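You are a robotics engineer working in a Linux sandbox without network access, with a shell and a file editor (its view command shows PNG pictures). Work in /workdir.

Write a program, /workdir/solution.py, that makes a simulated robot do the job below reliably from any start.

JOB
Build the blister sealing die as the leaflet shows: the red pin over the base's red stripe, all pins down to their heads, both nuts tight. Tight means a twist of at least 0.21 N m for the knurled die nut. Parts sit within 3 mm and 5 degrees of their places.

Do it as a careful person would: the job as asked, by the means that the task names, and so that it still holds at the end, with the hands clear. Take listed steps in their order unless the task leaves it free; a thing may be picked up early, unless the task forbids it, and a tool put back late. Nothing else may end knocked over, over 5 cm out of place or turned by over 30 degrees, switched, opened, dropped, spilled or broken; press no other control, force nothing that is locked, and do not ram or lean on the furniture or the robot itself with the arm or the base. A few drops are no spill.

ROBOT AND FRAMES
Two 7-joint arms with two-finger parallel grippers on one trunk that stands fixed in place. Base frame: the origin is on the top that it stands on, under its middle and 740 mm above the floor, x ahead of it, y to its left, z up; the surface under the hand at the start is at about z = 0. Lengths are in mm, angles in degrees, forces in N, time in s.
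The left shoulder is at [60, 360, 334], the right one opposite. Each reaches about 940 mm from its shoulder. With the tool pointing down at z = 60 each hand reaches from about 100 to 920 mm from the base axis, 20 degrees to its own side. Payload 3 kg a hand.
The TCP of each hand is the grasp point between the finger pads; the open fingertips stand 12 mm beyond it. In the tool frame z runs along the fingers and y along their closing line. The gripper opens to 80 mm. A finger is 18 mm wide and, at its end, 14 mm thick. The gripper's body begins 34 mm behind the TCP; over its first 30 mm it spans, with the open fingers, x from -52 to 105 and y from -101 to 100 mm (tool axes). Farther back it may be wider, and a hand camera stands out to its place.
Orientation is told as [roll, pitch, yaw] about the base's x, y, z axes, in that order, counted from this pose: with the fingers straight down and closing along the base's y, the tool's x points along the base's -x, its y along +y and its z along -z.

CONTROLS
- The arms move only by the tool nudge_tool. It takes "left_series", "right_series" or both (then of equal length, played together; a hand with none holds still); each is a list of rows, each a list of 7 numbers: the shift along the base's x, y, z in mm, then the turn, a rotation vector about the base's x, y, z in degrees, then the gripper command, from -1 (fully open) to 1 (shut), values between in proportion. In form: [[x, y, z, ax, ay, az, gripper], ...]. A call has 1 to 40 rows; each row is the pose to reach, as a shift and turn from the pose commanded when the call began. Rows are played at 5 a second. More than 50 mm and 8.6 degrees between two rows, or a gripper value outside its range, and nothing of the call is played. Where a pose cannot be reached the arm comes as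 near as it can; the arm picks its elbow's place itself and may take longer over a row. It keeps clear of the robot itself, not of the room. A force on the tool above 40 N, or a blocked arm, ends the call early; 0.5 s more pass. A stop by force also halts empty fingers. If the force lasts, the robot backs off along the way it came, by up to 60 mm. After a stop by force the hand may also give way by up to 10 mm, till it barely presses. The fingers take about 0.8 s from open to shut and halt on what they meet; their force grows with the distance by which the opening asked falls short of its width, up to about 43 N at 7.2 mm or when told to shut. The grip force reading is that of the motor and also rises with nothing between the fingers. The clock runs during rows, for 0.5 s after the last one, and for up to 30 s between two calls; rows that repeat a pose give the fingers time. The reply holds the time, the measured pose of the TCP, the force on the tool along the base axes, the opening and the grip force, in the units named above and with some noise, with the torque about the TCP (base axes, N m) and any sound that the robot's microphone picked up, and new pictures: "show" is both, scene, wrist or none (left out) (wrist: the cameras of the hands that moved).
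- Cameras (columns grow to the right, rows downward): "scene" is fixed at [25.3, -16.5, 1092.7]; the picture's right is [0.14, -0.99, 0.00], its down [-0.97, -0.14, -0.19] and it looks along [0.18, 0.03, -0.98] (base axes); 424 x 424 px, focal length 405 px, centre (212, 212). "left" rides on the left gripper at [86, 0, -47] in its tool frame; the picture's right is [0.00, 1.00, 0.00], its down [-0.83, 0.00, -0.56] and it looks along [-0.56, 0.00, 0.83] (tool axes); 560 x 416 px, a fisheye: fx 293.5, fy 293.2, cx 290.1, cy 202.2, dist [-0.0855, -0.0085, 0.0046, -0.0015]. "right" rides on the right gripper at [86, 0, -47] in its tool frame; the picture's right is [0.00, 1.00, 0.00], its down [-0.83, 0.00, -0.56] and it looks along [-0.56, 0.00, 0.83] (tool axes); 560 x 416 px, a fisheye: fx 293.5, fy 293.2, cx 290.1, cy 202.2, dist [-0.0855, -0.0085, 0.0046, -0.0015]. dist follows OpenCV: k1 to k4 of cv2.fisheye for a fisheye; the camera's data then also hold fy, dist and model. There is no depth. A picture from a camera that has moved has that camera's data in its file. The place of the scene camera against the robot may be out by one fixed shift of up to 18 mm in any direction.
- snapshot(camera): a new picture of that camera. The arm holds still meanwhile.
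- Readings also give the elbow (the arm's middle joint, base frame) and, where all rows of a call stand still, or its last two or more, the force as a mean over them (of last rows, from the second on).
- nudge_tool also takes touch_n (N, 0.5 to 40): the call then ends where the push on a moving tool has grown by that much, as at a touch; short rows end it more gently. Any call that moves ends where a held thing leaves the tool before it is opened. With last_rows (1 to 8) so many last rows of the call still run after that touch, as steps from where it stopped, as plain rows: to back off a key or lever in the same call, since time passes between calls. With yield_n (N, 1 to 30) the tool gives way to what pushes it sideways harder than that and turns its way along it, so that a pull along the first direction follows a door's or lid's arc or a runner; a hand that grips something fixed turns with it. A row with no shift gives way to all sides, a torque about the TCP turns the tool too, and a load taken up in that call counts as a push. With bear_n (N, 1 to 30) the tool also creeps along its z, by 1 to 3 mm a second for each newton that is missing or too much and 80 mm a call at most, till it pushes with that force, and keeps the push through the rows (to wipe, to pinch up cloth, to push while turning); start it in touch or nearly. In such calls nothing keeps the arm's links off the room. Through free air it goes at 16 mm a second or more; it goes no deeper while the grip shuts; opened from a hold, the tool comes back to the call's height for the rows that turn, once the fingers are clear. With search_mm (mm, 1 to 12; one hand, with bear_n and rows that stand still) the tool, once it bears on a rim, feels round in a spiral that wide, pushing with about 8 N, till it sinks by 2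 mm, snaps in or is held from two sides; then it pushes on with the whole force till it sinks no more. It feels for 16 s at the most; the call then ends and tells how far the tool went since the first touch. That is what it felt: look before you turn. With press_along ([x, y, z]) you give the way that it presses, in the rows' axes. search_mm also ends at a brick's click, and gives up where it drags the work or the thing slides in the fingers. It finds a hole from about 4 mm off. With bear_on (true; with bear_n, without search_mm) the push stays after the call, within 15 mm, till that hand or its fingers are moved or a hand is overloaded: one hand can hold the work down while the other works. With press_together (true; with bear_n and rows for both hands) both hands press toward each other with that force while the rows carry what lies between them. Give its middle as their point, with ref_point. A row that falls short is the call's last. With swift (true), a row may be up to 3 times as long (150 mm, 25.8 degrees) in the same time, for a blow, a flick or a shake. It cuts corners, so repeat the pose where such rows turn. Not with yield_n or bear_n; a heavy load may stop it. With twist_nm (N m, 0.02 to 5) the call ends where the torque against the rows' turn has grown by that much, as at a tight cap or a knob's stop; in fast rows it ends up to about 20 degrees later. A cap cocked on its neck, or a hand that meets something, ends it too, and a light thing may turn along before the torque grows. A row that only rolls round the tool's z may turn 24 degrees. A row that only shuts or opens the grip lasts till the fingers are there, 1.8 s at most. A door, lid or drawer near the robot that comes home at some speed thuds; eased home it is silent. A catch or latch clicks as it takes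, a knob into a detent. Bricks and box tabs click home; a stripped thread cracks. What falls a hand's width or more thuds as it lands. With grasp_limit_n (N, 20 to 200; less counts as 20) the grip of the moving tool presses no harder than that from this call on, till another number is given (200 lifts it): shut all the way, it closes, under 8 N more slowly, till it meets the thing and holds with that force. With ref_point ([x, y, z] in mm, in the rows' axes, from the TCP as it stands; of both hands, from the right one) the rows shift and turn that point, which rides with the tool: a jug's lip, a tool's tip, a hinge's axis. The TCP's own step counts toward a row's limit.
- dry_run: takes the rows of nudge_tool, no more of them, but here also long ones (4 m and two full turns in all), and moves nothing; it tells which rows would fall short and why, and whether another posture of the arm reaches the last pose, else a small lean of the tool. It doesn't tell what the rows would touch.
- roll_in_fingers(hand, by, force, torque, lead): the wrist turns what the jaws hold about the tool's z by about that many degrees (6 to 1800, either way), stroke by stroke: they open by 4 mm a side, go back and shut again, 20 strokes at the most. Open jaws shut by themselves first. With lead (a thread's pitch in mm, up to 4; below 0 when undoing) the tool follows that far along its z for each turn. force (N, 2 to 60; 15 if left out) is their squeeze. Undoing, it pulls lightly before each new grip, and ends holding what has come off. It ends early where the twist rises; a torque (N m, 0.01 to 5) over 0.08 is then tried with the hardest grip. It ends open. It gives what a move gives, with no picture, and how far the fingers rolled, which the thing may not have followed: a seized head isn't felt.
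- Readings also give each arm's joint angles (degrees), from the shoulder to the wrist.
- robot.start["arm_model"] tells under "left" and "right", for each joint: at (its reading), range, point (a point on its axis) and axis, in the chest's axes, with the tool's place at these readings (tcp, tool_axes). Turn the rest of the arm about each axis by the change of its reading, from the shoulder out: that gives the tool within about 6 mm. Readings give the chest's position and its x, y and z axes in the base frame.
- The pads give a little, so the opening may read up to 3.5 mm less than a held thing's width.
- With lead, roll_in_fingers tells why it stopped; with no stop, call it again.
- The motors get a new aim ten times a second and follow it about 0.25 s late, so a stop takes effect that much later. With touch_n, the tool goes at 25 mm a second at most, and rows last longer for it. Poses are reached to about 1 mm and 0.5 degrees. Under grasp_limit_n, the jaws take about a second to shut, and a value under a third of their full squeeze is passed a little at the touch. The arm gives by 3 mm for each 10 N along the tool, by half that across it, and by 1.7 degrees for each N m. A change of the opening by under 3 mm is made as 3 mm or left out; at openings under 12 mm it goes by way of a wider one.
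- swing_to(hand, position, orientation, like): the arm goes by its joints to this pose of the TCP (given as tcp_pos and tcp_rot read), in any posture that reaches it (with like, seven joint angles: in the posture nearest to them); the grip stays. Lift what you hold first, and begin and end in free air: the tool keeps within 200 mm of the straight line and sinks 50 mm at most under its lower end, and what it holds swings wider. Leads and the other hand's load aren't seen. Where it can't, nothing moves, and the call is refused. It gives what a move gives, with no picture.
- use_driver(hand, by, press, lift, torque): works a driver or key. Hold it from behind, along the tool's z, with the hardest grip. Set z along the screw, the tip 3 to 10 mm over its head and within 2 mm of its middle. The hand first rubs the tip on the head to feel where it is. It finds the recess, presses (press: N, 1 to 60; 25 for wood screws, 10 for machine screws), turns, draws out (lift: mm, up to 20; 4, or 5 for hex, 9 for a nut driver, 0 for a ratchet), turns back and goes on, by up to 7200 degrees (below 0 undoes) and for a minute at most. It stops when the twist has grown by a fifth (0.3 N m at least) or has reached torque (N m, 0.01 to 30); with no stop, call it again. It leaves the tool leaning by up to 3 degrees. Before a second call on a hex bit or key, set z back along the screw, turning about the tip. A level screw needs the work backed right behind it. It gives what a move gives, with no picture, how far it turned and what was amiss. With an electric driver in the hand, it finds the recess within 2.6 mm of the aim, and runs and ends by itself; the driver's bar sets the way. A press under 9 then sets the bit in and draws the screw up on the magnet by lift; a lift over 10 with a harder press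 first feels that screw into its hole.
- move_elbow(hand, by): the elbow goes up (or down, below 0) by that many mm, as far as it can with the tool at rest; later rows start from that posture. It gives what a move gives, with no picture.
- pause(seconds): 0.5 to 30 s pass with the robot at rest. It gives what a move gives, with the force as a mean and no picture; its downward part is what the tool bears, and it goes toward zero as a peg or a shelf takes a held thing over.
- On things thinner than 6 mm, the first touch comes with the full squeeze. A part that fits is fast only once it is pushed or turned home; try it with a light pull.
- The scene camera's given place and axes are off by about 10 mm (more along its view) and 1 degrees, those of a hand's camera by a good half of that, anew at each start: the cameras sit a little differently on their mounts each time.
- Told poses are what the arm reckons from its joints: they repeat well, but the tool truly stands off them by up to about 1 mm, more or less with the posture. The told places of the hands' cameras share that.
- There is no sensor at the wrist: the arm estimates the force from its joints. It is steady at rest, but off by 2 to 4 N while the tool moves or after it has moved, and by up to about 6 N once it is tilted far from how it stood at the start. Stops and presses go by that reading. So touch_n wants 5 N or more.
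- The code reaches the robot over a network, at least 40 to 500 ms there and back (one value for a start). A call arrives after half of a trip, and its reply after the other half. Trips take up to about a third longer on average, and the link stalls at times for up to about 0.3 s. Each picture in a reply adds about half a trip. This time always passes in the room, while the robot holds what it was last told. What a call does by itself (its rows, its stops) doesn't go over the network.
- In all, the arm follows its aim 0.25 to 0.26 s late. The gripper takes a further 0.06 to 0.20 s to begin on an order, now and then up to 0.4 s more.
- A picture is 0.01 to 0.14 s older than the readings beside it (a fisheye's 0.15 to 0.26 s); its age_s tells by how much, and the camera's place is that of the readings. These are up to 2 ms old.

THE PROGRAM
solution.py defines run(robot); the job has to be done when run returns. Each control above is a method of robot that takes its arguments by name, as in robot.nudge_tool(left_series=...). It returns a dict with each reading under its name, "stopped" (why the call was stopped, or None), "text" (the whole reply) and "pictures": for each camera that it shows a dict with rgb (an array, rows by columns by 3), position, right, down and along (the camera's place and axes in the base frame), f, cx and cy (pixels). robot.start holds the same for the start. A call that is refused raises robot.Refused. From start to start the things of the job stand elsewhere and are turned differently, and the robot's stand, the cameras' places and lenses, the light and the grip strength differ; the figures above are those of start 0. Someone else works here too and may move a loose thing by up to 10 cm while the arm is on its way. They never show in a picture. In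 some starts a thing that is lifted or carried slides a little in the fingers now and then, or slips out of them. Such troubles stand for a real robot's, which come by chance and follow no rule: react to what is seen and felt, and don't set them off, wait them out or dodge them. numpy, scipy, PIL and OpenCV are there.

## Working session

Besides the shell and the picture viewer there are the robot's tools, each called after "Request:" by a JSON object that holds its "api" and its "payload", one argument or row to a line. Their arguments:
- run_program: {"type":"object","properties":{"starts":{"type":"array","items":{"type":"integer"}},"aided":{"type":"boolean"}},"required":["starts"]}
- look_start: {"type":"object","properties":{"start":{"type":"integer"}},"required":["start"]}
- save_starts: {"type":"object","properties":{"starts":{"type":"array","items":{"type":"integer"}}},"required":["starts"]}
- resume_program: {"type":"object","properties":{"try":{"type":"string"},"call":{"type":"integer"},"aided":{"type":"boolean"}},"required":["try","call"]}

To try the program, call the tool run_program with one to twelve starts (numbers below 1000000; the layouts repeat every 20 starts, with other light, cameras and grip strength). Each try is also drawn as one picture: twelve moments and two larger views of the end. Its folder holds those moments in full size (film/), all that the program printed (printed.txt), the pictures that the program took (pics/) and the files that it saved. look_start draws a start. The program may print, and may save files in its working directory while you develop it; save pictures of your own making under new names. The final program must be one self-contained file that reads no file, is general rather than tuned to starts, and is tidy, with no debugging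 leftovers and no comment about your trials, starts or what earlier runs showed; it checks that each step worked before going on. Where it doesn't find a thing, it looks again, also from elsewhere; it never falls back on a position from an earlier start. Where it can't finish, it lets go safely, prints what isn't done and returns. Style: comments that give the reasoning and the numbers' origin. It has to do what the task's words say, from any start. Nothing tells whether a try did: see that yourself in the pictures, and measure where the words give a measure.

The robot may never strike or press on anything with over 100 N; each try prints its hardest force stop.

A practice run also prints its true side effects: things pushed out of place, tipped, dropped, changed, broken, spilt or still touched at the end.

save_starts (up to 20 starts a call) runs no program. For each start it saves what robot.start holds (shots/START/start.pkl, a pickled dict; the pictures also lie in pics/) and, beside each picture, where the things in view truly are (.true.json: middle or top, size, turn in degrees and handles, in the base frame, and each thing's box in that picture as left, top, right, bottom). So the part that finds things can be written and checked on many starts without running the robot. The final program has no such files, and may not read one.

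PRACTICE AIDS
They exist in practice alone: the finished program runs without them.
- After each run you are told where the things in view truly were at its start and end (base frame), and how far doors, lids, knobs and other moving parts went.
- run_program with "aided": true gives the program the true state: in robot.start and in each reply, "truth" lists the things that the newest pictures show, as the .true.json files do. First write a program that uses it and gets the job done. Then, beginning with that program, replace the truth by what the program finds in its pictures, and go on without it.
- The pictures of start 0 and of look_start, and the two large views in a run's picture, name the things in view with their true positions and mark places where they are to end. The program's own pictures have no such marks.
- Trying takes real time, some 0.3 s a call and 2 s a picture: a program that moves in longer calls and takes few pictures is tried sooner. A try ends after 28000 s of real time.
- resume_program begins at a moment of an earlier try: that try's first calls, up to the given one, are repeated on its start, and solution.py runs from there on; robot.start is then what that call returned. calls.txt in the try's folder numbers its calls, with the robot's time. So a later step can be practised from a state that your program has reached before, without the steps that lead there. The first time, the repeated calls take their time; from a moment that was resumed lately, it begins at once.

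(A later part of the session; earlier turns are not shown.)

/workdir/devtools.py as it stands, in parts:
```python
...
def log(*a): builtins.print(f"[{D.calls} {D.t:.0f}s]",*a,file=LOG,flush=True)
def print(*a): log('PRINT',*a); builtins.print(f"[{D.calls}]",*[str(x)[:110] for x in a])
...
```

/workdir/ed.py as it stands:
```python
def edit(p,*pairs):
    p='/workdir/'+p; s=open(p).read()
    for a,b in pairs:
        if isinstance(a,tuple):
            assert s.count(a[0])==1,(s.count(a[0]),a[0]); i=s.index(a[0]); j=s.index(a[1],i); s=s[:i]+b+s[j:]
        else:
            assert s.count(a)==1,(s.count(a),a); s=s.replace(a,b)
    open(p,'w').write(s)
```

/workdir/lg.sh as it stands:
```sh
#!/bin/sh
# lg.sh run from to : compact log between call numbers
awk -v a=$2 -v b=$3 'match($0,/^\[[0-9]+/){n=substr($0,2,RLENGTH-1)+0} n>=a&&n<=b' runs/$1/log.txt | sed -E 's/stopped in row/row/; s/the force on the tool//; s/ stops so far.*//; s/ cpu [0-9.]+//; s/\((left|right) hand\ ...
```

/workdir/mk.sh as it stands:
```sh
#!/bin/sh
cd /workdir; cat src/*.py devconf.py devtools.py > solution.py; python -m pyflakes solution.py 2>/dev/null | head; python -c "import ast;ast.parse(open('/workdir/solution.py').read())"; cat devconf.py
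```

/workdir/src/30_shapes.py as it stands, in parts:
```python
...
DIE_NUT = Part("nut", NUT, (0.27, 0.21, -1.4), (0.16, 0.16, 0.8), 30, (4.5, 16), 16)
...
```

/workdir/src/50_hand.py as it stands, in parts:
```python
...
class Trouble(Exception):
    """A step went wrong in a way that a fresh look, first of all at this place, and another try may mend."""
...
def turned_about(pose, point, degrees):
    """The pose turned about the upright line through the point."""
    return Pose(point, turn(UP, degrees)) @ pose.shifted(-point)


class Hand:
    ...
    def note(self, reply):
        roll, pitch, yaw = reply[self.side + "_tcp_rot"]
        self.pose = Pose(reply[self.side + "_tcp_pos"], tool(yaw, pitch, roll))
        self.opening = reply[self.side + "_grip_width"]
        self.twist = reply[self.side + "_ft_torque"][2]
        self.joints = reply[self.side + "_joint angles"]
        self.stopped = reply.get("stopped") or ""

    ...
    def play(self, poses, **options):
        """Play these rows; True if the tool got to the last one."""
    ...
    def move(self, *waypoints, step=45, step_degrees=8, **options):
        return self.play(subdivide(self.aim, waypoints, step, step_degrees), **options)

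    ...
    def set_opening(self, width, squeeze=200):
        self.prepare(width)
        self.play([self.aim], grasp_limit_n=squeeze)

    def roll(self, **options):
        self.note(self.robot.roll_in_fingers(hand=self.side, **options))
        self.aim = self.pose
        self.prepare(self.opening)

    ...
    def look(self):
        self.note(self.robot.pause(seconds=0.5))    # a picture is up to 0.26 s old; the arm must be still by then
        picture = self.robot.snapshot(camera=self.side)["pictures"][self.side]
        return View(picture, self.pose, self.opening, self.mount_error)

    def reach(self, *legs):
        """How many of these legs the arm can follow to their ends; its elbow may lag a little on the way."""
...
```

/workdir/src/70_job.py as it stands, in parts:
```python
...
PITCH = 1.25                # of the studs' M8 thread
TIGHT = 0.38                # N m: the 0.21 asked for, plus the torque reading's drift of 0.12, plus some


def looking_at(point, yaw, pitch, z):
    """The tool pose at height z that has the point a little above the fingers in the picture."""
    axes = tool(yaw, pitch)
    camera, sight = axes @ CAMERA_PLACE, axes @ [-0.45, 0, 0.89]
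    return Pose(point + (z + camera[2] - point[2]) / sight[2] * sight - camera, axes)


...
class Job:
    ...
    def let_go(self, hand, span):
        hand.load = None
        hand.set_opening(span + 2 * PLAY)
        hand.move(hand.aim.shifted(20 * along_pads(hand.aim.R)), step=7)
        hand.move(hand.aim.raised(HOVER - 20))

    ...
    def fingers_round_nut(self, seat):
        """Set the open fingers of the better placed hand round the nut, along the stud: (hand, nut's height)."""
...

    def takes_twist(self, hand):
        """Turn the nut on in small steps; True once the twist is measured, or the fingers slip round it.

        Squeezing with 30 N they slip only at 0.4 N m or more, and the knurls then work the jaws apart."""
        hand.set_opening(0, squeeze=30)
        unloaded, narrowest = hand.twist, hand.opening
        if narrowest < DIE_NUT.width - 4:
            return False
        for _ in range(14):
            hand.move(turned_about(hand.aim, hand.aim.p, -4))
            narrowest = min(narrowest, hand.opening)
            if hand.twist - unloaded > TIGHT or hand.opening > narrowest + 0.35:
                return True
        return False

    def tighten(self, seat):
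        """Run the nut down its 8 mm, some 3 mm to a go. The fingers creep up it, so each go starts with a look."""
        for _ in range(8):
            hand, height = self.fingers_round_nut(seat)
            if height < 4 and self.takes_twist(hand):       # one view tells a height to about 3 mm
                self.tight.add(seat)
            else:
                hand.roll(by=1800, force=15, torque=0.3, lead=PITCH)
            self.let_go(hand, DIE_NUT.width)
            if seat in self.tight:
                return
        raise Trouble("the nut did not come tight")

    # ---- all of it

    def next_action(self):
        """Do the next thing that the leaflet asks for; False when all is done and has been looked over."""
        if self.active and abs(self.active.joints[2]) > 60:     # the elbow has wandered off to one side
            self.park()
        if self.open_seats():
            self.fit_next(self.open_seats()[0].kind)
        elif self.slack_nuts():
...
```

```bash
cd /workdir && for r in 2 8 11 19; do python3 - <<EOF
import re
L=open('runs/017_start$r/log.txt').read().split('\n')
for i,l in enumerate(L):
    if 'takes_twist' in l:
        k=i-1; seq=[]
        while "'grasp_limit_n': 30" not in L[k]: k-=1
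        for m in L[k:i]:
            g=re.search(r'Tz ([-0-9.]+) w ([0-9.]+)',m); seq.append(f"{float(g[1]):.2f}/{g[2]}")
        print($r,l.split()[3][0],' '.join(seq))
EOF
done; ./lg.sh 017_start2 600 642 170 | grep -v "l 1 \[" | head -30; ./lg.sh 017_start8 415 460 170
```

```text
2 F 0.06/29.1 0.26/29.1 0.24/29.1 0.13/29.1 0.21/29.1 0.09/29.1 0.13/28.8 0.17/28.8 0.20/28.8 0.25/28.8 0.18/28.8 0.09/28.8 0.12/28.8 0.18/28.8 0.06/28.8
2 T 0.08/29.4 0.27/29.4 0.23/29.4 0.24/29.1 -0.01/28.8 0.37/28.8 0.42/29.1 0.34/29.4
2 F 0.15/29.4 0.16/29.4 0.23/29.4 0.21/29.4 0.27/29.4 0.23/29.4 0.11/29.4 0.16/29.4 0.06/29.4 0.16/29.4 0.13/29.4 0.19/29.4 0.11/29.4 0.18/29.4 0.22/29.4
2 T 0.00/29.4 0.45/29.4
8 F 0.04/29.4 -0.02/29.4 0.01/29.4 0.09/29.4 0.02/29.4 0.05/29.4 0.06/29.4 0.13/29.4 0.04/29.4 0.02/29.4 0.10/29.4 0.03/29.4 -0.08/29.2 0.06/29.2 0.07/29.2
8 T 0.13/29.4 0.08/29.4 -0.04/29.2 0.10/28.6 0.30/28.9 0.26/29.2
8 F 0.11/29.4 0.10/29.4 0.06/29.4 0.11/29.4 0.04/29.4 0.06/29.4 0.14/29.4 0.05/29.4 -0.06/29.4 0.00/29.4 0.01/29.4 0.03/29.4 -0.02/29.4 0.11/29.4 0.23/29.4
8 T 0.06/29.4 0.23/29.4 0.11/29.4 -0.02/29.2 -0.06/28.9 0.31/28.6 0.24/28.9 0.19/29.4
11 F 0.26/28.6 0.17/28.6 0.12/28.6 0.18/28.6 0.21/28.6 0.23/28.6 0.15/28.6 0.23/28.6 0.26/28.6 0.14/28.6 0.14/28.6 0.24/28.6 0.26/28.6 0.34/28.6 0.27/28.6
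11 T 0.26/29.4 0.34/29.3 0.09/28.8 0.34/28.7 0.36/29.0 0.50/29.3
11 F 0.10/28.8 0.30/28.8 0.25/28.8 0.16/28.8 0.17/28.8 0.29/28.8 0.08/28.8 0.14/28.8 0.19/28.7 0.27/28.7 0.35/28.7 0.24/28.7 0.21/28.7 0.16/28.7 0.19/28.7
11 T 0.27/29.3 0.39/29.5 0.33/29.5 0.11/29.3 0.26/29.0 0.37/28.7 0.59/28.8 0.47/29.3
19 F 0.08/29.4 0.10/29.4 0.03/29.4 0.13/29.4 0.08/29.4 0.17/29.4 0.19/29.4 0.18/29.4 0.08/29.4 0.23/29.4 0.18/29.4 0.21/29.4 0.17/29.4 0.21/29.4 0.06/29.4
19 T 0.09/29.4 0.33/29.1 0.10/28.8 0.64/28.8
19 F 0.08/28.5 0.04/28.5 0.13/28.5 0.03/28.5 0.07/28.5 0.03/28.5 0.07/28.5 0.21/28.5 -0.03/28.5 -0.04/28.5 0.00/28.5 -0.05/28.5 0.03/28.5 -0.06/28.5 0.07/28.5
19 T -0.13/28.5 0.49/28.5
[600] roll_ l 0 {'by': 1800, 'force': 15, 'torque': 0.3, 'lead': 1.25} [249.9 87.5 83.7] [0. 0.1 -167. ] F [2.3 -0.1 0.5] w 17.7 STOP passed its limit at 45 N (the readin
[601] l 1 {'grasp_limit_n': 200} [249.8 87.5 83.5] [0. 0.1 -167. ] F [2.1 -0.1 0.3] w 41.9 
[602] l 3 [250. 87.7 102.8] [0. 0.1 -167. ] F [3.5 -1.8 -1.6] w 41.9 
[604] l 15 [249.6 88.6 119.1] [-0.1 0. -99.7] F [3.2 0.2 -0.1] w 41.9 
[606] fit_seated nut n=1 0.84 off [-0.1 -1. -0.4] tilt 0.3 truth [250. 88. 63.] tilt 0 yaw 32.0 ERR [-0.8 0.2 -0. ]
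[609] l 6 {'touch_n': 7} [249.2 89. 71.8] [0. 0. -99.9] F [4.5 -2.8 -2.7] w 41.9 
[610] l 1 {'grasp_limit_n': 30} [250. 88.9 71.9] [0. -0.1 -99.7] F [8.7 -3.1 -2.3] w 29.4 
[611] takes_twist True
[612] l 1 {'grasp_limit_n': 200} [250. 88.9 71.8] [0.1 -0.1 -103.6] F [4.7 -2.4 -1.5] w 42.5 
[613] l 3 [249.7 89.4 91.1] [0. -0.2 -103.5] F [2.3 1. 0.2] w 42.5 
[614] STATE next_action
[615] l 20 [409.3 322. 284.6] [-0.1 -0.3 -45.8] F [2.7 -2.7 -1.2] w 42.5 
[616] l 16 [369.6 560.2 419.1] [-0.1 -0.2 0. ] F [1.8 -1.8 -1.8] w 42.5 
[617] swing l 0 [369.7 560.3 419.9] [0.1 -0.3 0. ] F [1.9 -2.1 -0.1] w 42.5 
[619] l 20 [441.4 236.7 273.3] [0.1 14.7 0.2] F [3. -2.8 -1.1] w 80.0 
[620] l 14 [300. -29.2 169.9] [0. 25.2 0.1] F [4. -3.3 -1.5] w 80.0 
[624] l 15 [251.7 -25.8 189.6] [0. 10.2 55.1] F [2.5 -2. -1. ] w 80.0 
[628] l 12 [252.4 -29.6 129.8] [-0.3 0.2 -0.3] F [2.4 -1.6 0.9] w 80.0 
[632] l 13 [251.8 -32.3 190.1] [-0.1 10.2 -55.1] F [2.6 -2.2 -0.8] w 80.0 
[636] l 8 [246.7 -59.9 220.2] [0. 20.3 -94.9] F [3.1 0.3 -1.3] w 80.0 
[638] fit_seated brass pin n=5 0.49 off [0.2 0.1 -0.1] tilt 1.1 truth [294. 11. 55.] tilt 0 yaw 10.0 ERR [-1.1 0.1 0.3]
[638] fit_seated brass pin n=5 0.50 off [-0.3 -0.2 -0.5] tilt 1.1 truth [293. -69. 55.] tilt 0 yaw 63.0 ERR [-0.8 0. -0.1]
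[638] fit_seated brass pin n=5 0.60 off [-0.9 -0.5 -0.6] tilt 0.3 truth [205. -30. 55.] tilt 0 yaw 93.0 ERR [-1.1 1. -0.1]
[638] fit_seated red pin n=5 0.68 off [-0.3 -0.9 -0. ] tilt 1.0 truth [249. -102. 55.] tilt 0 yaw 68.0 ERR [-0.8 0.5 0.4]
[639] l 20 [455. 228. 315.6] [0. 10.4 -49.6] F [1.8 -1. -2.6] w 80.0 
[640] l 20 [388.5 536.4 410.8] [-0.3 1.3 -4.4] F [2.5 -0.4 0.6] w 80.0 
[641] l 2 [370.7 559.6 419.9] [-0.3 0.5 0.1] F [2.5 -1.1 -0.7] w 80.0 
[642] swing l 0 [370.1 559.6 420.4] [0.2 0. 0. ] F [2.7 -1.3 -1.6] w 80.0 
[642] PRINT The die is built and both nuts are tight.
[642] END MB 279
[415] r 1 {'grasp_limit_n': 20} [385.8 -425.7 19.2] [-0.1 -9.8 45.1] F [0. 2.3 0.2] w 29.4 
[416] r 3 [385.7 -425.2 39.6] [-0.1 -9.8 45.1] F [0.5 1.4 -3.6] w 29.4 
[417] r 2 [385.5 -425.8 80.6] [-0.1 -9.8 45.1] F [0.7 1.4 -3.1] w 29.4 
[418] r 20 [591.6 -86.2 311.2] [0. -9.5 54.5] F [1.4 2.3 -2.4] w 29.4 
[419] r 14 [532.1 221.8 80.7] [-0.2 -9.9 60. ] F [1.8 2. -2. ] w 29.4 
[420] r 2 [532.2 222.1 35.6] [-0.1 -10. 60. ] F [-0.5 2.5 -3.2] w 29.4 
[422] fit_held nut change [0.9 0.5 -0.8] 0.1deg; world [531. 221.4 20.6] tilt 0.3 yaw 14.9 truth [532. 222. 29.] tilt 1 yaw -67.0 ERR [-1. -0.6 -0.4]
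[423] r 1 [533. 222.4 27.6] [-0.1 -9.9 60. ] F [-0.6 1.5 -3.1] w 29.4 
[424] r 2 [532.5 222.3 20.1] [-0.1 -9.9 60. ] F [0.7 1.6 -2.4] w 29.4 
[425] r 4 {'touch_n': 6} [533.1 223.1 14.8] [-0.1 -10. 60. ] F [1.8 1.4 1.5] w 29.4 
[425] lower nut ok=True over seat [0.2 0.5 -0.3]
[426] r 1 {'grasp_limit_n': 200} [533.1 222.2 13.7] [0.3 -9.6 59.9] F [0.7 2.7 -1.7] w 42.4 
[427] r 3 [533. 223.1 34.1] [0.3 -9.7 59.9] F [2.4 1. -3.9] w 42.4 
[428] r 1 [533.3 222.6 58.5] [0.3 -9.7 59.9] F [2.2 2.3 -2.1] w 42.4 
[428] STATE next_action
[429] r 1 [532.5 222.6 78. ] [0.3 -9.6 60. ] F [0.5 2.1 -2.1] w 42.4 
[430] r 20 [617.6 -242.6 308.3] [0. -5. 31.8] F [-0.4 2.3 -1.7] w 42.4 
[431] r 18 [369.9 -560.3 420.2] [-0.1 0. 0.1] F [2. 0.9 -2.7] w 42.4 
[432] swing r 0 [370.3 -560.1 420.4] [-0.2 0. 0. ] F [0.9 0.9 -3.6] w 42.4 
[433] within_reach PLAN nut at [532. 222. 0.] tilt 0.0 yaw 15.0 -> left cost 0.3+0.1 grasp [532. 222. 16.] rpy [0. 0. -60.] place [249. -247.2 79.4] rpy [0. 0. -44.9] sho
[434] l 20 [531.9 220.9 131.3] [-0.2 0.2 -60.1] F [1. -1. 1.7] w 42.1 
[437] l 2 [532.4 221.6 77.3] [-0.3 0.1 -60.1] F [1.5 -2. 0.3] w 42.1 
[438] l 1 [532.8 221.3 61.1] [-0.2 0.1 -60.1] F [1.2 -2.8 1.1] w 42.1 
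[440] fit_turned nut 0.90 [532.2 222.2 -0. ] tilt 0.0 yaw 0.0 truth [533. 223. 8.] tilt 0 yaw -67.0 ERR [-0.8 -0.8 -0. ]
[441] within_reach PLAN nut at [532.2 222.2 -0. ] tilt 0.0 yaw 0.0 -> left cost -0.6+0.1 grasp [532.2 222.2 16. ] rpy [0. 0. -60.] place [249. -247.2 79.4] rpy [0. 0. -44
[442] l 1 [532.4 221.5 61. ] [-0.2 0.1 -60.1] F [1.5 -3.6 1.8] w 42.1 
[443] l 1 [532.7 221.7 48.2] [-0.3 0.1 -60. ] F [2.1 -1.9 1. ] w 42.1 
[444] l 8 {'touch_n': 7} [532.3 221.7 15.6] [-0.2 0.1 -60.1] F [0.7 -2.6 1. ] w 42.1 
[445] l 1 {'grasp_limit_n': 20} [532.4 221.7 15.9] [-0.2 0.1 -60.1] F [0.6 -2.6 1.2] w 29.4 
[446] l 3 [531.9 221.9 35.8] [-0.3 0.1 -60.1] F [1.3 -1.8 -1. ] w 29.4 
[447] l 2 [531.8 222.5 81. ] [-0.3 0.1 -60.1] F [1.9 -2.6 -0.4] w 29.4 
[448] l 20 [339.4 -183.8 110.8] [0. 0.2 -47.8] F [1.6 -1.2 -0.6] w 29.4 
[449] l 4 [249.7 -247.6 106.8] [0. 0.1 -45. ] F [2.9 -1.7 0.2] w 29.4 
[450] l 1 [249.2 -247.9 103.1] [-0.1 0.1 -45. ] F [0.7 -1.6 0.1] w 29.4 
[452] fit_held nut change [-0.3 -0. 0.1] 0.0deg; world [249.1 -247.6 86.6] tilt 0.1 yaw 15.1 truth [249. -247. 94.] tilt 0 yaw -52.0 ERR [0.1 -0.6 0.6]
[453] l 1 [249.6 -247.7 95.3] [-0.1 0.1 -45. ] F [0.7 -0.2 1. ] w 29.4 
[454] l 2 [249.6 -247.5 87.5] [-0.1 0.2 -45. ] F [1.5 -1.8 0.6] w 29.4 
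[455] l 8 {'touch_n': 6} [249.8 -248.1 77.9] [0. 0.2 -45.1] F [2.3 -2.5 1.4] w 29.2 STOP row 8 touch
[456] l 20 {'bear_n': 3} [250.1 -248.2 77.4] [-0.1 0.1 164.9] F [2.1 -1.6 1. ] w 28.9 
[457] l 6 {'touch_n': 7} [250.1 -248.2 77.4] [-0.1 0.1 165. ] F [1.9 -1.1 0.1] w 28.9 STOP row 4 touch
[457] lower nut ok=True over seat [1.3 -0.9 -2. ]
[458] l 1 {'grasp_limit_n': 200} [250. -248.2 77.4] [-0.1 0.1 165. ] F [1.7 -1.1 0.6] w 41.9 
[459] l 3 [250.4 -248.3 97.8] [-0.1 0.1 165. ] F [2.1 -2.2 0.2] w 41.9 
[460] l 1 [250.7 -248.6 122.1] [-0.1 0.1 165. ] F [0.6 -2.6 -0.3] w 41.9 
```

```bash
cd /workdir && python3 - <<'EOF'
from ed import edit
edit('src/50_hand.py',('''        self.twist = reply[self.side + "_ft_torque"][2]\n''',''))
edit('src/70_job.py',
(("TIGHT = 0.38","\n\ndef looking_at"),""),
(("    def takes_twist(","    # ---- all of it"),'''    def takes_twist(self, hand):
        """Turn the nut on in small steps; True once the fingers slip round it.

        The torque reading scatters by 0.1 N m, too much to tell 0.21. Fingers that squeeze with 30 N slip only
        at 0.4 N m or more, without stripping the thread, and the knurls then work them 0.6 mm apart and back."""
        hand.set_opening(0, squeeze=30)
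        narrowest = hand.opening
        if narrowest < DIE_NUT.width - 4:
            return False
        for _ in range(14):
            hand.move(turned_about(hand.aim, hand.aim.p, -4))
            narrowest = min(narrowest, hand.opening)
            if hand.opening > narrowest + 0.35:
                return True
        return False

    def tighten(self, seat):
        """Run the nut down its 8 mm in goes of 2 mm; the fingers may creep up it, so each go starts with a look."""
        for go in range(12):
            hand, height = self.fingers_round_nut(seat)
            # A picture tells the height to 1 mm as a rule; after six goes, a poorer one must do.
            if height < (1.5 if go < 6 else 4) and self.takes_twist(hand):
                self.tight.add(seat)
            else:
                hand.roll(by=2 / PITCH * 360, force=15, torque=0.3, lead=PITCH)
            self.let_go(hand, DIE_NUT.width)
            if seat in self.tight:
                return
        raise Trouble("the nut did not come tight")

'''))
EOF
cat > devconf.py <<'EOF'

DROP_P={}; MAX_DROPS=8; TIGHTEN=True; DEV_SETBACKS=2; SEED=0; RESUME=('017_start10','next_action',165,4)
EOF
./mk.sh; sed -n 8,16p src/70_job.py
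```

```text
DROP_P={}; MAX_DROPS=8; TIGHTEN=True; DEV_SETBACKS=2; SEED=0; RESUME=('017_start10','next_action',165,4)
ROUND_A_SPOT = (-130, -45, 40)      # twists of the hand
PARK = (370, 560, 420)      # leaves the other arm the most room
BENCH_HALF = (415, 615)     # from the base's middle to just short of the bench's edges, ahead and sideways
SETBACKS = 16               # goes in a row without progress, after which the job is given up
PITCH = 1.25                # of the studs' M8 thread


def looking_at(point, yaw, pitch, z):
    """The tool pose at height z that has the point a little above the fingers in the picture."""
```

Request:
{"api": "resume_program", "payload": {
  "try": "017_start10",
  "call": 165,
  "aided": true
}}

```text
start 10: the program ran to its end; ended at 317 s after 36 calls; force stops 0; side effects: none; picture: runs/018_start10/film.png
truly, at the start (base frame, mm): brown cavity plate middle [230.0, 205.0, 21.0], turned -90.0 degrees; orange sealing gasket middle [230.0, -465.0, 19.0], turned -90.0 degrees; brass guide pin middle [423.0, -36.0, 18.0], turned -83.0 degrees; brass guide pin middle [356.0, -141.0, 18.0], turned 26.0 degrees; die spacer middle [380.0, -315.0, 18.0], turned -100.0 degrees; die spacer middle [371.0, -364.0, 18.0], turned -100.0 degrees; knurled die nut middle [362.0, -413.0, 12.0], turned -100.0 degrees; knurled die nut middle [352.0, -468.0, 12.0], turned -100.0 degrees; leaflet middle [544.0, -133.0, 133.0], turned -90.0 degrees; die parts tray middle [365.0, -394.0, 6.0], turned -100.0 degrees
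truly, at the end (base frame, mm): brown cavity plate middle [250.0, -129.0, 45.0], turned -90.0 degrees; orange sealing gasket middle [249.0, -130.0, 53.0], turned -90.0 degrees; brass guide pin middle [423.0, -36.0, 18.0], turned -83.0 degrees; brass guide pin middle [356.0, -141.0, 18.0], turned 26.0 degrees; brass guide pin middle [174.0, -4.0, 18.0], turned -129.0 degrees; red stop pin middle [122.0, -70.0, 18.0], turned 117.0 degrees; die spacer middle [249.0, -248.0, 26.0], turned -87.0 degrees; knurled die nut middle [362.0, -413.0, 12.0], turned -100.0 degrees; knurled die nut middle [352.0, -468.0, 12.0], turned -100.0 degrees; die parts tray middle [365.0, -394.0, 6.0], turned -100.0 degrees
[36] Not done: a brass pin is not fitted; a brass pin is not fitted; a brass pin is not fitted; a red pin is not fi
```

```bash
cd /workdir; cut -c1-210 runs/018_start10/log.txt | sed -E 's/ F \[[^]]*\] Tz [-0-9.]+//; s/ +/ /g' | head -24
```

```text
[0 0s] STATE next_action
[1 255s] nudge r 20 [ 410.7 -381.2 299.9] [ 0. -0.2 33.7] w 49.0 q -32,-37,27,155,19,60,-53 
[2 258s] nudge r 12 [ 369.3 -560.1 420.3] [ 0.1 -0.1 -0.1] w 49.0 q -52,-36,15,139,9,77,-42 
[3 260s] swing r 0 [ 369.7 -559.9 419.9] [ 0. -0.1 0. ] w 49.0 q -34,-35,1,139,0,76,-33 
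[4 260s] dry left hand would fall short: row 9 (row 9: the arm would meet the other arm; short by 20.0 mm and 1.0 degrees; another posture of the arm reaches the last pose)
[4 260s] within_reach PLAN gasket at [ 226. -464.4 22.8] tilt 0.4 yaw -90.5 -> left cost 1.6+0.3 grasp [ 263.5 -464.7 29. ] rpy [ 0.4 -20. -90.6] place [ 287.5 -130.7 62.4] rpy [ -0. -20.2 -90.5] shor
[5 266s] nudge l 20 [588.4 194.5 308.5] [ 0.1 -9.1 -41.2] w 49.0 q -7,-2,23,126,6,47,-28 
[6 270s] nudge l 20 [ 403. -275.4 180.6] [ 0.4 -17.1 -78.5] w 49.0 q 33,38,32,99,-24,33,-4 
[7 274s] nudge l 6 [ 246.2 -397. 143.8] [ 0.3 -19.8 -90.5] w 49.0 q 32,71,65,80,-71,51,16 
[10 276s] nudge l 3 [ 264.7 -463.3 81.2] [ 0.4 -19.9 -90.7] w 49.0 q 49,86,64,47,-70,54,3 
[11 277s] nudge l 1 [ 264. -463.5 73.4] [ 0.5 -20. -90.7] w 49.0 q 50,86,64,47,-70,54,3 
[13 278s] fit_plate gasket 0.96 [ 229.9 -465.5 22.1] tilt 0.4 yaw -90.4 truth [ 230. -465. 21.5] tilt 0 yaw -90.0 ERR [-0.1 -0.5 0.6] cpu 0.2
[14 278s] within_reach PLAN gasket at [ 229.9 -465.5 22.1] tilt 0.4 yaw -90.4 -> left cost 0.7+0.2 grasp [ 267.4 -465.8 28.3] rpy [ 0.4 -20. -90.5] place [ 287.5 -130.8 62.4] rpy [ -0. -19.9 -90.5] sho
[15 280s] nudge l 1 [ 267.1 -464.8 73.2] [ 0.5 -20. -90.7] w 49.0 q 50,87,64,45,-70,54,2 
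[16 281s] nudge l 1 [ 267.9 -464.8 60.3] [ 0.4 -20. -90.7] w 49.0 q 51,88,63,43,-70,53,1 
[17 283s] nudge l 8 {'touch_n': 7} [ 267.8 -464.6 27.9] [ 0.5 -20. -90.7] w 49.0 q 54,92,62,38,-69,52,-2 
[18 285s] nudge l 1 {'grasp_limit_n': 200} [ 267.7 -465. 28.3] [ 0.5 -20.1 -90.8] w 36.9 q 55,92,62,38,-68,52,-2 
[19 287s] nudge l 3 [ 267.4 -465. 48.5] [ 0.6 -20.1 -90.7] w 36.5 q 52,89,62,42,-68,52,0 
[20 288s] nudge l 2 [ 267.5 -465.1 80.5] [ 0.5 -20. -90.7] w 36.5 q 50,85,62,46,-68,54,2 
[21 291s] nudge l 11 [ 286.7 -130. 107.4] [ 0.1 -19.9 -90.5] w 36.5 q -10,51,66,132,-82,30,24 
[22 292s] nudge l 1 [ 287.4 -130. 97.7] [ 0. -20. -90.4] w 36.5 q -9,52,64,132,-83,30,25 
[24 293s] fit_held gasket change [ 0.3 -0.5 -0.2] 0.1deg; world [ 248.7 -129.7 91.8] tilt 0.0 yaw -90.4 truth [ 249. -129. 90.5] tilt 0 yaw -90.0 ERR [-0.3 -0.7 1.3] cpu 0.5
[25 294s] nudge l 1 [ 287.3 -129.8 89.8] [ 0. -20. -90.5] w 36.5 q -8,52,63,131,-84,29,26 
[26 295s] nudge l 2 [ 287.6 -129.8 82.7] [ 0. -20. -90.5] w 36.5 q -7,53,62,131,-86,29,27 
```

```bash
cd /workdir && cat > devconf.py <<'EOF'

DROP_P={'all':0.45}; MAX_DROPS=6; TIGHTEN=False; DEV_SETBACKS=8; SEED=1; RESUME=None
EOF
./mk.sh; (while true; do free -m | awk 'NR==2{print $3}'; sleep 60; done > /tmp/mem.txt 2>&1 &)
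```

```text
DROP_P={'all':0.45}; MAX_DROPS=6; TIGHTEN=False; DEV_SETBACKS=8; SEED=1; RESUME=None
```

Request:
{"api": "run_program", "payload": {
  "starts": [0,4,7,14,18,12,13,15,1,5],
  "aided": true
}}

```text
start 0: the program ran to its end; ended at 1064 s after 645 calls; force stops 0; side effects: none; picture: runs/019_start0/film.png
truly, at the start (base frame, mm): brown cavity plate middle [280.0, 355.0, 21.0], turned -90.0 degrees; orange sealing gasket middle [280.0, -315.0, 19.0], turned -90.0 degrees; brass guide pin middle [426.0, 49.0, 18.0], turned -117.0 degrees; brass guide pin middle [394.0, -66.0, 18.0], turned -75.0 degrees; red stop pin middle [373.0, 69.0, 18.0], turned 126.0 degrees; die spacer middle [434.0, -210.0, 18.0], turned -101.0 degrees; die spacer middle [424.0, -259.0, 18.0], turned -101.0 degrees; knurled die nut middle [415.0, -308.0, 12.0], turned -101.0 degrees; knurled die nut middle [405.0, -362.0, 12.0], turned -101.0 degrees; leaflet middle [609.0, 20.0, 133.0], turned -91.0 degrees; die parts tray middle [419.0, -289.0, 6.0], turned -101.0 degrees
truly, at the end (base frame, mm): brown cavity plate middle [280.0, 355.0, 21.0], turned -90.0 degrees; orange sealing gasket middle [280.0, -315.0, 19.0], turned -90.0 degrees; brass guide pin middle [426.0, 49.0, 18.0], turned -117.0 degrees; brass guide pin middle [392.0, -95.0, 6.0], turned -5.0 degrees; brass guide pin middle [102.0, 69.0, 6.0], turned 68.0 degrees; red stop pin middle [557.0, -43.0, 6.0], turned -44.0 degrees; die spacer middle [300.0, -98.0, 26.0], turned -102.0 degrees; die spacer middle [321.0, 79.0, 23.0], turned 79.0 degrees; knurled die nut middle [415.0, -308.0, 12.0], turned -101.0 degrees; knurled die nut middle [405.0, -362.0, 12.0],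 turned -101.0 degrees
[122] the spacer slipped out of the fingers
[204] the spacer slipped out of the fingers
[287] the spacer slipped out of the fingers
[369] the spacer slipped out of the fingers
[445] the spacer slipped out of the fingers
[571] the spacer slipped out of the fingers
[641] the spacer is not where it was seen
[645] Not done: a spacer is not fitted; a cavity plate is not fitted; a gasket is not fitted; a brass pin is not fit

start 4: the program ran to its end; ended at 1346 s after 805 calls; force stops 0; side effects: none; picture: runs/019_start4/film.png
truly, at the start (base frame, mm): brown cavity plate middle [280.0, 355.0, 21.0], turned -90.0 degrees; orange sealing gasket middle [280.0, -315.0, 19.0], turned -90.0 degrees; brass guide pin middle [407.0, 2.0, 18.0], turned -75.0 degrees; brass guide pin middle [375.0, 75.0, 18.0], turned 119.0 degrees; red stop pin middle [162.0, 232.0, 18.0], turned 31.0 degrees; die spacer middle [405.0, -211.0, 18.0], turned -89.0 degrees; die spacer middle [406.0, -261.0, 18.0], turned -89.0 degrees; knurled die nut middle [407.0, -311.0, 12.0], turned -89.0 degrees; knurled die nut middle [408.0, -366.0, 12.0], turned -89.0 degrees; leaflet middle [572.0, 106.0, 133.0], turned -78.0 degrees; die parts tray middle [406.0, -291.0, 6.0], turned -89.0 degrees
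truly, at the end (base frame, mm): brown cavity plate middle [300.0, 21.0, 45.0], turned -90.0 degrees; orange sealing gasket middle [300.0, 21.0, 53.0], turned -90.0 degrees; brass guide pin middle [291.0, 23.0, 18.0], turned -85.0 degrees; brass guide pin middle [344.0, 61.0, 55.0], turned -45.0 degrees; brass guide pin middle [344.0, -19.0, 55.0], turned -165.0 degrees; red stop pin middle [162.0, 232.0, 18.0], turned 31.0 degrees; die spacer middle [300.0, -97.0, 26.0], turned -106.0 degrees; knurled die nut middle [407.0, -311.0, 12.0], turned -89.0 degrees; knurled die nut middle [408.0, -366.0, 12.0], turned -89.0 degrees
[187] the gasket slipped out of the fingers
[357] the brass pin slipped out of the fingers
[426] the brass pin is not where it was seen
[488] no way was found to take a brass pin
[549] no way was found to take a brass pin
[609] no way was found to take a brass pin
[670] no way was found to take a brass pin
[732] no way was found to take a brass pin
[802] the brass pin is not where it was seen
[805] Not done: a brass pin is not fitted; a red pin is not fitted; a nut is not fitted; a nut is not fitted

start 7: the program ran to its end; ended at 677 s after 405 calls; force stops 0; side effects: none; picture: runs/019_start7/film.png
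truly, at the start (base frame, mm): brown cavity plate middle [280.0, 255.0, 21.0], turned -90.0 degrees; orange sealing gasket middle [280.0, -415.0, 19.0], turned -90.0 degrees; brass guide pin middle [361.0, 64.0, 18.0], turned -33.0 degrees; brass guide pin middle [470.0, 275.0, 18.0], turned 118.0 degrees; brass guide pin middle [430.0, 352.0, 18.0], turned 32.0 degrees; red stop pin middle [449.0, -44.0, 18.0], turned 48.0 degrees; die spacer middle [436.0, -161.0, 18.0], turned -100.0 degrees; die spacer middle [428.0, -210.0, 18.0], turned -100.0 degrees; knurled die nut middle [420.0, -259.0, 12.0], turned -100.0 degrees; knurled die nut middle [411.0, -314.0, 12.0], turned -100.0 degrees; leaflet middle [602.0, -78.0, 133.0], turned -89.0 degrees; die parts tray middle [423.0, -240.0, 6.0], turned -100.0 degrees
truly, at the end (base frame, mm): brown cavity plate middle [301.0, -79.0, 45.0], turned -90.0 degrees; orange sealing gasket middle [300.0, -79.0, 53.0], turned -90.0 degrees; brass guide pin middle [345.0, -119.0, 55.0], turned -22.0 degrees; brass guide pin middle [344.0, -39.0, 55.0], turned 72.0 degrees; brass guide pin middle [257.0, -79.0, 55.0], turned -28.0 degrees; red stop pin middle [301.0, -151.0, 55.0], turned -27.0 degrees; die spacer middle [300.0, -198.0, 26.0], turned -84.0 degrees; knurled die nut middle [300.0, 38.0, 70.0], turned 151.0 degrees; knurled die nut middle [300.0, -198.0, 70.0], turned 121.0 degrees
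[405] The die is built and both nuts are tight.

start 14: the program ran to its end; ended at 1442 s after 818 calls; force stops 0; side effects: none; picture: runs/019_start14/film.png
truly, at the start (base frame, mm): brown cavity plate middle [280.0, 205.0, 21.0], turned -90.0 degrees; orange sealing gasket middle [280.0, -465.0, 19.0], turned -90.0 degrees; brass guide pin middle [478.0, -96.0, 18.0], turned 8.0 degrees; brass guide pin middle [492.0, 200.0, 18.0], turned 136.0 degrees; red stop pin middle [425.0, -67.0, 18.0], turned 72.0 degrees; die spacer middle [422.0, -334.0, 18.0], turned -87.0 degrees; die spacer middle [425.0, -384.0, 18.0], turned -87.0 degrees; knurled die nut middle [428.0, -434.0, 12.0], turned -87.0 degrees; knurled die nut middle [431.0, -489.0, 12.0], turned -87.0 degrees; leaflet middle [604.0, -173.0, 133.0], turned -91.0 degrees; die parts tray middle [427.0, -414.0, 6.0], turned -87.0 degrees
truly, at the end (base frame, mm): brown cavity plate middle [300.0, -129.0, 45.0], turned -90.0 degrees; orange sealing gasket middle [300.0, -129.0, 53.0], turned -90.0 degrees; brass guide pin middle [343.0, -89.0, 55.0], turned -34.0 degrees; brass guide pin middle [372.0, -169.0, 11.0], turned 102.0 degrees; brass guide pin middle [256.0, -129.0, 55.0], turned 76.0 degrees; red stop pin middle [425.0, -67.0, 18.0], turned 72.0 degrees; die spacer middle [301.0, -12.0, 26.0], turned -26.0 degrees; die spacer middle [301.0, -248.0, 26.0], turned -118.0 degrees; knurled die nut middle [428.0, -434.0, 12.0], turned -87.0 degrees; knurled die nut middle [431.0, -489.0, 12.0], turned -87.0 degrees; die parts tray middle [427.0, -414.0, 6.0], turned -87.0 degrees
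[243] the brass pin slipped out of the fingers
[330] no way was found to take a brass pin
[401] the brass pin is not where it was seen
[471] the brass pin is not where it was seen
[542] the brass pin is not where it was seen
[613] the brass pin is not where it was seen
[684] the brass pin is not where it was seen
[746] no way was found to take a brass pin
[815] the brass pin is not where it was seen
[818] Not done: a brass pin is not fitted; a red pin is not fitted; a nut is not fitted; a nut is not fitted

start 18: the program ran to its end; ended at 1455 s after 998 calls; force stops 0; side effects: none; picture: runs/019_start18/film.png
truly, at the start (base frame, mm): brown cavity plate middle [280.0, 205.0, 21.0], turned -90.0 degrees; orange sealing gasket middle [280.0, -465.0, 19.0], turned -90.0 degrees; brass guide pin middle [383.0, 59.0, 18.0], turned -19.0 degrees; brass guide pin middle [436.0, -152.0, 18.0], turned 8.0 degrees; brass guide pin middle [369.0, 23.0, 18.0], turned 60.0 degrees; red stop pin middle [377.0, -124.0, 18.0], turned 1.0 degrees; die spacer middle [413.0, -319.0, 18.0], turned -87.0 degrees; die spacer middle [416.0, -369.0, 18.0], turned -87.0 degrees; knurled die nut middle [418.0, -419.0, 12.0], turned -87.0 degrees; knurled die nut middle [420.0, -474.0, 12.0], turned -87.0 degrees; die parts tray middle [417.0, -399.0, 6.0], turned -87.0 degrees; leaflet middle [604.0, -87.0, 133.0], turned -94.0 degrees
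truly, at the end (base frame, mm): brown cavity plate middle [299.0, -129.0, 45.0], turned -90.0 degrees; orange sealing gasket middle [299.0, -129.0, 53.0], turned -90.0 degrees; brass guide pin middle [343.0, -169.0, 55.0], turned -121.0 degrees; brass guide pin middle [256.0, -130.0, 55.0], turned 40.0 degrees; brass guide pin middle [344.0, -89.0, 55.0], turned 78.0 degrees; red stop pin middle [299.0, -201.0, 55.0], turned 76.0 degrees; die spacer middle [300.0, -248.0, 26.0], turned -89.0 degrees; knurled die nut middle [300.0, -248.0, 70.0], turned -39.0 degrees; knurled die nut middle [300.0, -12.0, 70.0], turned 90.0 degrees; die parts tray middle [409.0, -404.0, 6.0], turned -84.0 degrees
[97] the spacer slipped out of the fingers
[260] the brass pin slipped out of the fingers
[392] the brass pin slipped out of the fingers
[529] the nut slipped out of the fingers
[639] the nut slipped out of the fingers
[702] no way was found to take a nut
[778] the nut is not where it was seen
[840] no way was found to take a nut
[998] The die is built and both nuts are tight.

start 12: the program ran to its end; ended at 2114 s after 1231 calls; force stops 0; side effects: none; picture: runs/019_start12/film.png
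truly, at the start (base frame, mm): brown cavity plate middle [230.0, 205.0, 21.0], turned -90.0 degrees; orange sealing gasket middle [230.0, -465.0, 19.0], turned -90.0 degrees; brass guide pin middle [313.0, -58.0, 16.0], turned 13.0 degrees; brass guide pin middle [502.0, 119.0, 18.0], turned -78.0 degrees; brass guide pin middle [406.0, -24.0, 18.0], turned -177.0 degrees; red stop pin middle [464.0, 144.0, 18.0], turned -153.0 degrees; die spacer middle [383.0, -220.0, 18.0], turned -93.0 degrees; die spacer middle [380.0, -270.0, 18.0], turned -93.0 degrees; knurled die nut middle [378.0, -319.0, 12.0], turned -93.0 degrees; knurled die nut middle [375.0, -374.0, 12.0], turned -93.0 degrees; leaflet middle [565.0, -182.0, 133.0], turned -91.0 degrees; die parts tray middle [379.0, -300.0, 6.0], turned -93.0 degrees
truly, at the end (base frame, mm): brown cavity plate middle [250.0, -129.0, 45.0], turned -90.0 degrees; orange sealing gasket middle [250.0, -129.0, 53.0], turned -90.0 degrees; brass guide pin middle [294.0, -169.0, 55.0], turned -64.0 degrees; brass guide pin middle [386.0, -162.0, 6.0], turned -53.0 degrees; brass guide pin middle [206.0, -129.0, 55.0], turned 108.0 degrees; red stop pin middle [464.0, 144.0, 18.0], turned -153.0 degrees; die spacer middle [250.0, -248.0, 26.0], turned -109.0 degrees; knurled die nut middle [378.0, -319.0, 12.0], turned -93.0 degrees; knurled die nut middle [375.0, -374.0, 12.0], turned -93.0 degrees
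[110] the spacer is not where it was seen
[217] the brass pin slipped out of the fingers
[293] the brass pin slipped out of the fingers
[377] the brass pin slipped out of the fingers
[457] the cavity plate slipped out of the fingers
[631] the brass pin slipped out of the fingers
[789] the brass pin slipped out of the fingers
[849] no way was found to take a brass pin
[910] no way was found to take a brass pin
[982] the brass pin is not where it was seen
[1044] no way was found to take a brass pin
[1105] no way was found to take a brass pin
[1166] no way was found to take a brass pin
[1228] no way was found to take a brass pin
[1231] Not done: a brass pin is not fitted; a red pin is not fitted; a nut is not fitted; a nut is not fitted

start 13: the program ran to its end; ended at 2588 s after 1471 calls; force stops 1, the hardest at 40 N; side effects: none; picture: runs/019_start13/film.png
truly, at the start (base frame, mm): brown cavity plate middle [230.0, 205.0, 21.0], turned -90.0 degrees; orange sealing gasket middle [230.0, -465.0, 19.0], turned -90.0 degrees; brass guide pin middle [161.0, -44.0, 18.0], turned 82.0 degrees; brass guide pin middle [409.0, 89.0, 18.0], turned -36.0 degrees; brass guide pin middle [392.0, -206.0, 18.0], turned 141.0 degrees; red stop pin middle [314.0, 73.0, 18.0], turned -118.0 degrees; die spacer middle [363.0, -336.0, 18.0], turned -94.0 degrees; die spacer middle [359.0, -385.0, 18.0], turned -94.0 degrees; knurled die nut middle [355.0, -435.0, 12.0], turned -94.0 degrees; knurled die nut middle [351.0, -490.0, 12.0], turned -94.0 degrees; leaflet middle [530.0, -152.0, 133.0], turned -87.0 degrees; die parts tray middle [357.0, -415.0, 6.0], turned -94.0 degrees
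truly, at the end (base frame, mm): brown cavity plate middle [249.0, -130.0, 45.0], turned -90.0 degrees; orange sealing gasket middle [249.0, -130.0, 53.0], turned -90.0 degrees; brass guide pin middle [293.0, -170.0, 55.0], turned 159.0 degrees; brass guide pin middle [205.0, -130.0, 55.0], turned -132.0 degrees; brass guide pin middle [293.0, -90.0, 55.0], turned 92.0 degrees; red stop pin middle [249.0, -202.0, 55.0], turned -87.0 degrees; die spacer middle [250.0, -248.0, 26.0], turned -153.0 degrees; knurled die nut middle [250.0, -12.0, 70.0], turned -90.0 degrees; knurled die nut middle [250.0, -248.0, 70.0], turned -158.0 degrees; die parts tray middle [357.0, -415.0, 6.0], turned -94.0 degrees
[220] the brass pin slipped out of the fingers
[302] the brass pin slipped out of the fingers
[398] the right arm was held up: stopped in row 2 (right hand): the force on the tool passed its limit at 40 N (the 
[557] the brass pin slipped out of the fingers
[643] the brass pin is not where it was seen
[726] the brass pin slipped out of the fingers
[810] the brass pin is not where it was seen
[906] the brass pin slipped out of the fingers
[988] the brass pin slipped out of the fingers
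[1097] the brass pin is not where it was seen
[1205] the left arm was held up: out of reach
[1471] The die is built and both nuts are tight.

start 15: the program ran to its end; ended at 1482 s after 861 calls; force stops 0; side effects: none; picture: runs/019_start15/film.png
truly, at the start (base frame, mm): brown cavity plate middle [230.0, 205.0, 21.0], turned -90.0 degrees; orange sealing gasket middle [230.0, -465.0, 19.0], turned -90.0 degrees; brass guide pin middle [453.0, 145.0, 18.0], turned -132.0 degrees; brass guide pin middle [298.0, 26.0, 18.0], turned -134.0 degrees; red stop pin middle [420.0, 51.0, 18.0], turned -11.0 degrees; die spacer middle [386.0, -346.0, 18.0], turned -90.0 degrees; die spacer middle [386.0, -396.0, 18.0], turned -90.0 degrees; knurled die nut middle [386.0, -446.0, 12.0], turned -90.0 degrees; knurled die nut middle [386.0, -501.0, 12.0], turned -90.0 degrees; leaflet middle [566.0, -93.0, 133.0], turned -90.0 degrees; die parts tray middle [386.0, -426.0, 6.0], turned -90.0 degrees
truly, at the end (base frame, mm): brown cavity plate middle [250.0, -129.0, 45.0], turned -90.0 degrees; orange sealing gasket middle [220.0, -365.0, 40.0], turned -83.0 degrees; brass guide pin middle [453.0, 145.0, 18.0], turned -132.0 degrees; brass guide pin middle [298.0, 26.0, 18.0], turned -134.0 degrees; brass guide pin middle [28.0, 146.0, 18.0], turned 140.0 degrees; red stop pin middle [420.0, 51.0, 18.0], turned -11.0 degrees; knurled die nut middle [386.0, -446.0, 12.0], turned -90.0 degrees; knurled die nut middle [386.0, -501.0, 12.0], turned -90.0 degrees; die parts tray middle [386.0, -426.0, 6.0], turned -90.0 degrees
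[89] the spacer slipped out of the fingers
[173] the spacer slipped out of the fingers
[350] the gasket slipped out of the fingers
[421] no way was found to take a gasket
[496] no way was found to take a gasket
[571] no way was found to take a gasket
[643] no way was found to take a gasket
[715] no way was found to take a gasket
[787] no way was found to take a gasket
[859] no way was found to take a gasket
[861] Not done: a gasket is not fitted; a brass pin is not fitted; a brass pin is not fitted; a brass pin is not fit

start 1: the program ran to its end; ended at 1058 s after 628 calls; force stops 0; side effects: none; picture: runs/019_start1/film.png
truly, at the start (base frame, mm): brown cavity plate middle [230.0, 255.0, 21.0], turned -90.0 degrees; orange sealing gasket middle [230.0, -415.0, 19.0], turned -90.0 degrees; brass guide pin middle [312.0, 81.0, 18.0], turned 118.0 degrees; brass guide pin middle [202.0, 96.0, 18.0], turned -62.0 degrees; brass guide pin middle [419.0, 45.0, 18.0], turned -99.0 degrees; red stop pin middle [424.0, 233.0, 18.0], turned 54.0 degrees; die spacer middle [371.0, -213.0, 18.0], turned -91.0 degrees; die spacer middle [370.0, -263.0, 18.0], turned -91.0 degrees; knurled die nut middle [370.0, -313.0, 12.0], turned -91.0 degrees; knurled die nut middle [369.0, -368.0, 12.0], turned -91.0 degrees; die parts tray middle [370.0, -293.0, 6.0], turned -91.0 degrees; leaflet middle [550.0, -53.0, 133.0], turned -90.0 degrees
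truly, at the end (base frame, mm): brown cavity plate middle [250.0, -80.0, 45.0], turned -90.0 degrees; orange sealing gasket middle [259.0, -145.0, 53.0], turned -89.0 degrees; brass guide pin middle [312.0, 81.0, 18.0], turned 118.0 degrees; brass guide pin middle [202.0, 96.0, 18.0], turned -62.0 degrees; brass guide pin middle [419.0, 45.0, 18.0], turned -99.0 degrees; red stop pin middle [424.0, 233.0, 18.0], turned 54.0 degrees; knurled die nut middle [370.0, -313.0, 12.0], turned -91.0 degrees; knurled die nut middle [369.0, -368.0, 12.0], turned -91.0 degrees
[183] the left arm was held up: out of reach
[258] the gasket slipped out of the fingers
[319] no loose gasket is in sight
[380] no loose gasket is in sight
[441] no loose gasket is in sight
[503] no loose gasket is in sight
[564] no loose gasket is in sight
[625] no loose gasket is in sight
[628] Not done: a gasket is not fitted; a brass pin is not fitted; a brass pin is not fitted; a brass pin is not fit

start 5: the program ran to its end; ended at 1533 s after 931 calls; force stops 0; side effects: none; picture: runs/019_start5/film.png
truly, at the start (base frame, mm): brown cavity plate middle [230.0, 305.0, 21.0], turned -90.0 degrees; orange sealing gasket middle [230.0, -365.0, 19.0], turned -90.0 degrees; brass guide pin middle [353.0, 19.0, 18.0], turned -147.0 degrees; brass guide pin middle [395.0, -5.0, 18.0], turned -48.0 degrees; die spacer middle [374.0, -102.0, 18.0], turned -99.0 degrees; die spacer middle [366.0, -151.0, 18.0], turned -99.0 degrees; knurled die nut middle [358.0, -200.0, 12.0], turned -99.0 degrees; knurled die nut middle [349.0, -255.0, 12.0], turned -99.0 degrees; leaflet middle [565.0, -140.0, 133.0], turned -90.0 degrees; die parts tray middle [361.0, -181.0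, 6.0], turned -99.0 degrees
truly, at the end (base frame, mm): brown cavity plate middle [250.0, -29.0, 45.0], turned -90.0 degrees; orange sealing gasket middle [249.0, -29.0, 53.0], turned -90.0 degrees; brass guide pin middle [294.0, 10.0, 55.0], turned -87.0 degrees; brass guide pin middle [293.0, -70.0, 55.0], turned -11.0 degrees; brass guide pin middle [206.0, -29.0, 55.0], turned -48.0 degrees; red stop pin middle [249.0, -101.0, 55.0], turned -38.0 degrees; die spacer middle [250.0, -148.0, 26.0], turned -79.0 degrees; knurled die nut middle [250.0, -148.0, 70.0], turned 93.0 degrees; knurled die nut middle [250.0, 88.0, 70.0], turned 150.0 degrees
[161] the cavity plate slipped out of the fingers
[285] the brass pin slipped out of the fingers
[363] the brass pin slipped out of the fingers
[473] the brass pin slipped out of the fingers
[554] the brass pin slipped out of the fingers
[785] the nut slipped out of the fingers
[931] The die is built and both nuts are tight.
```

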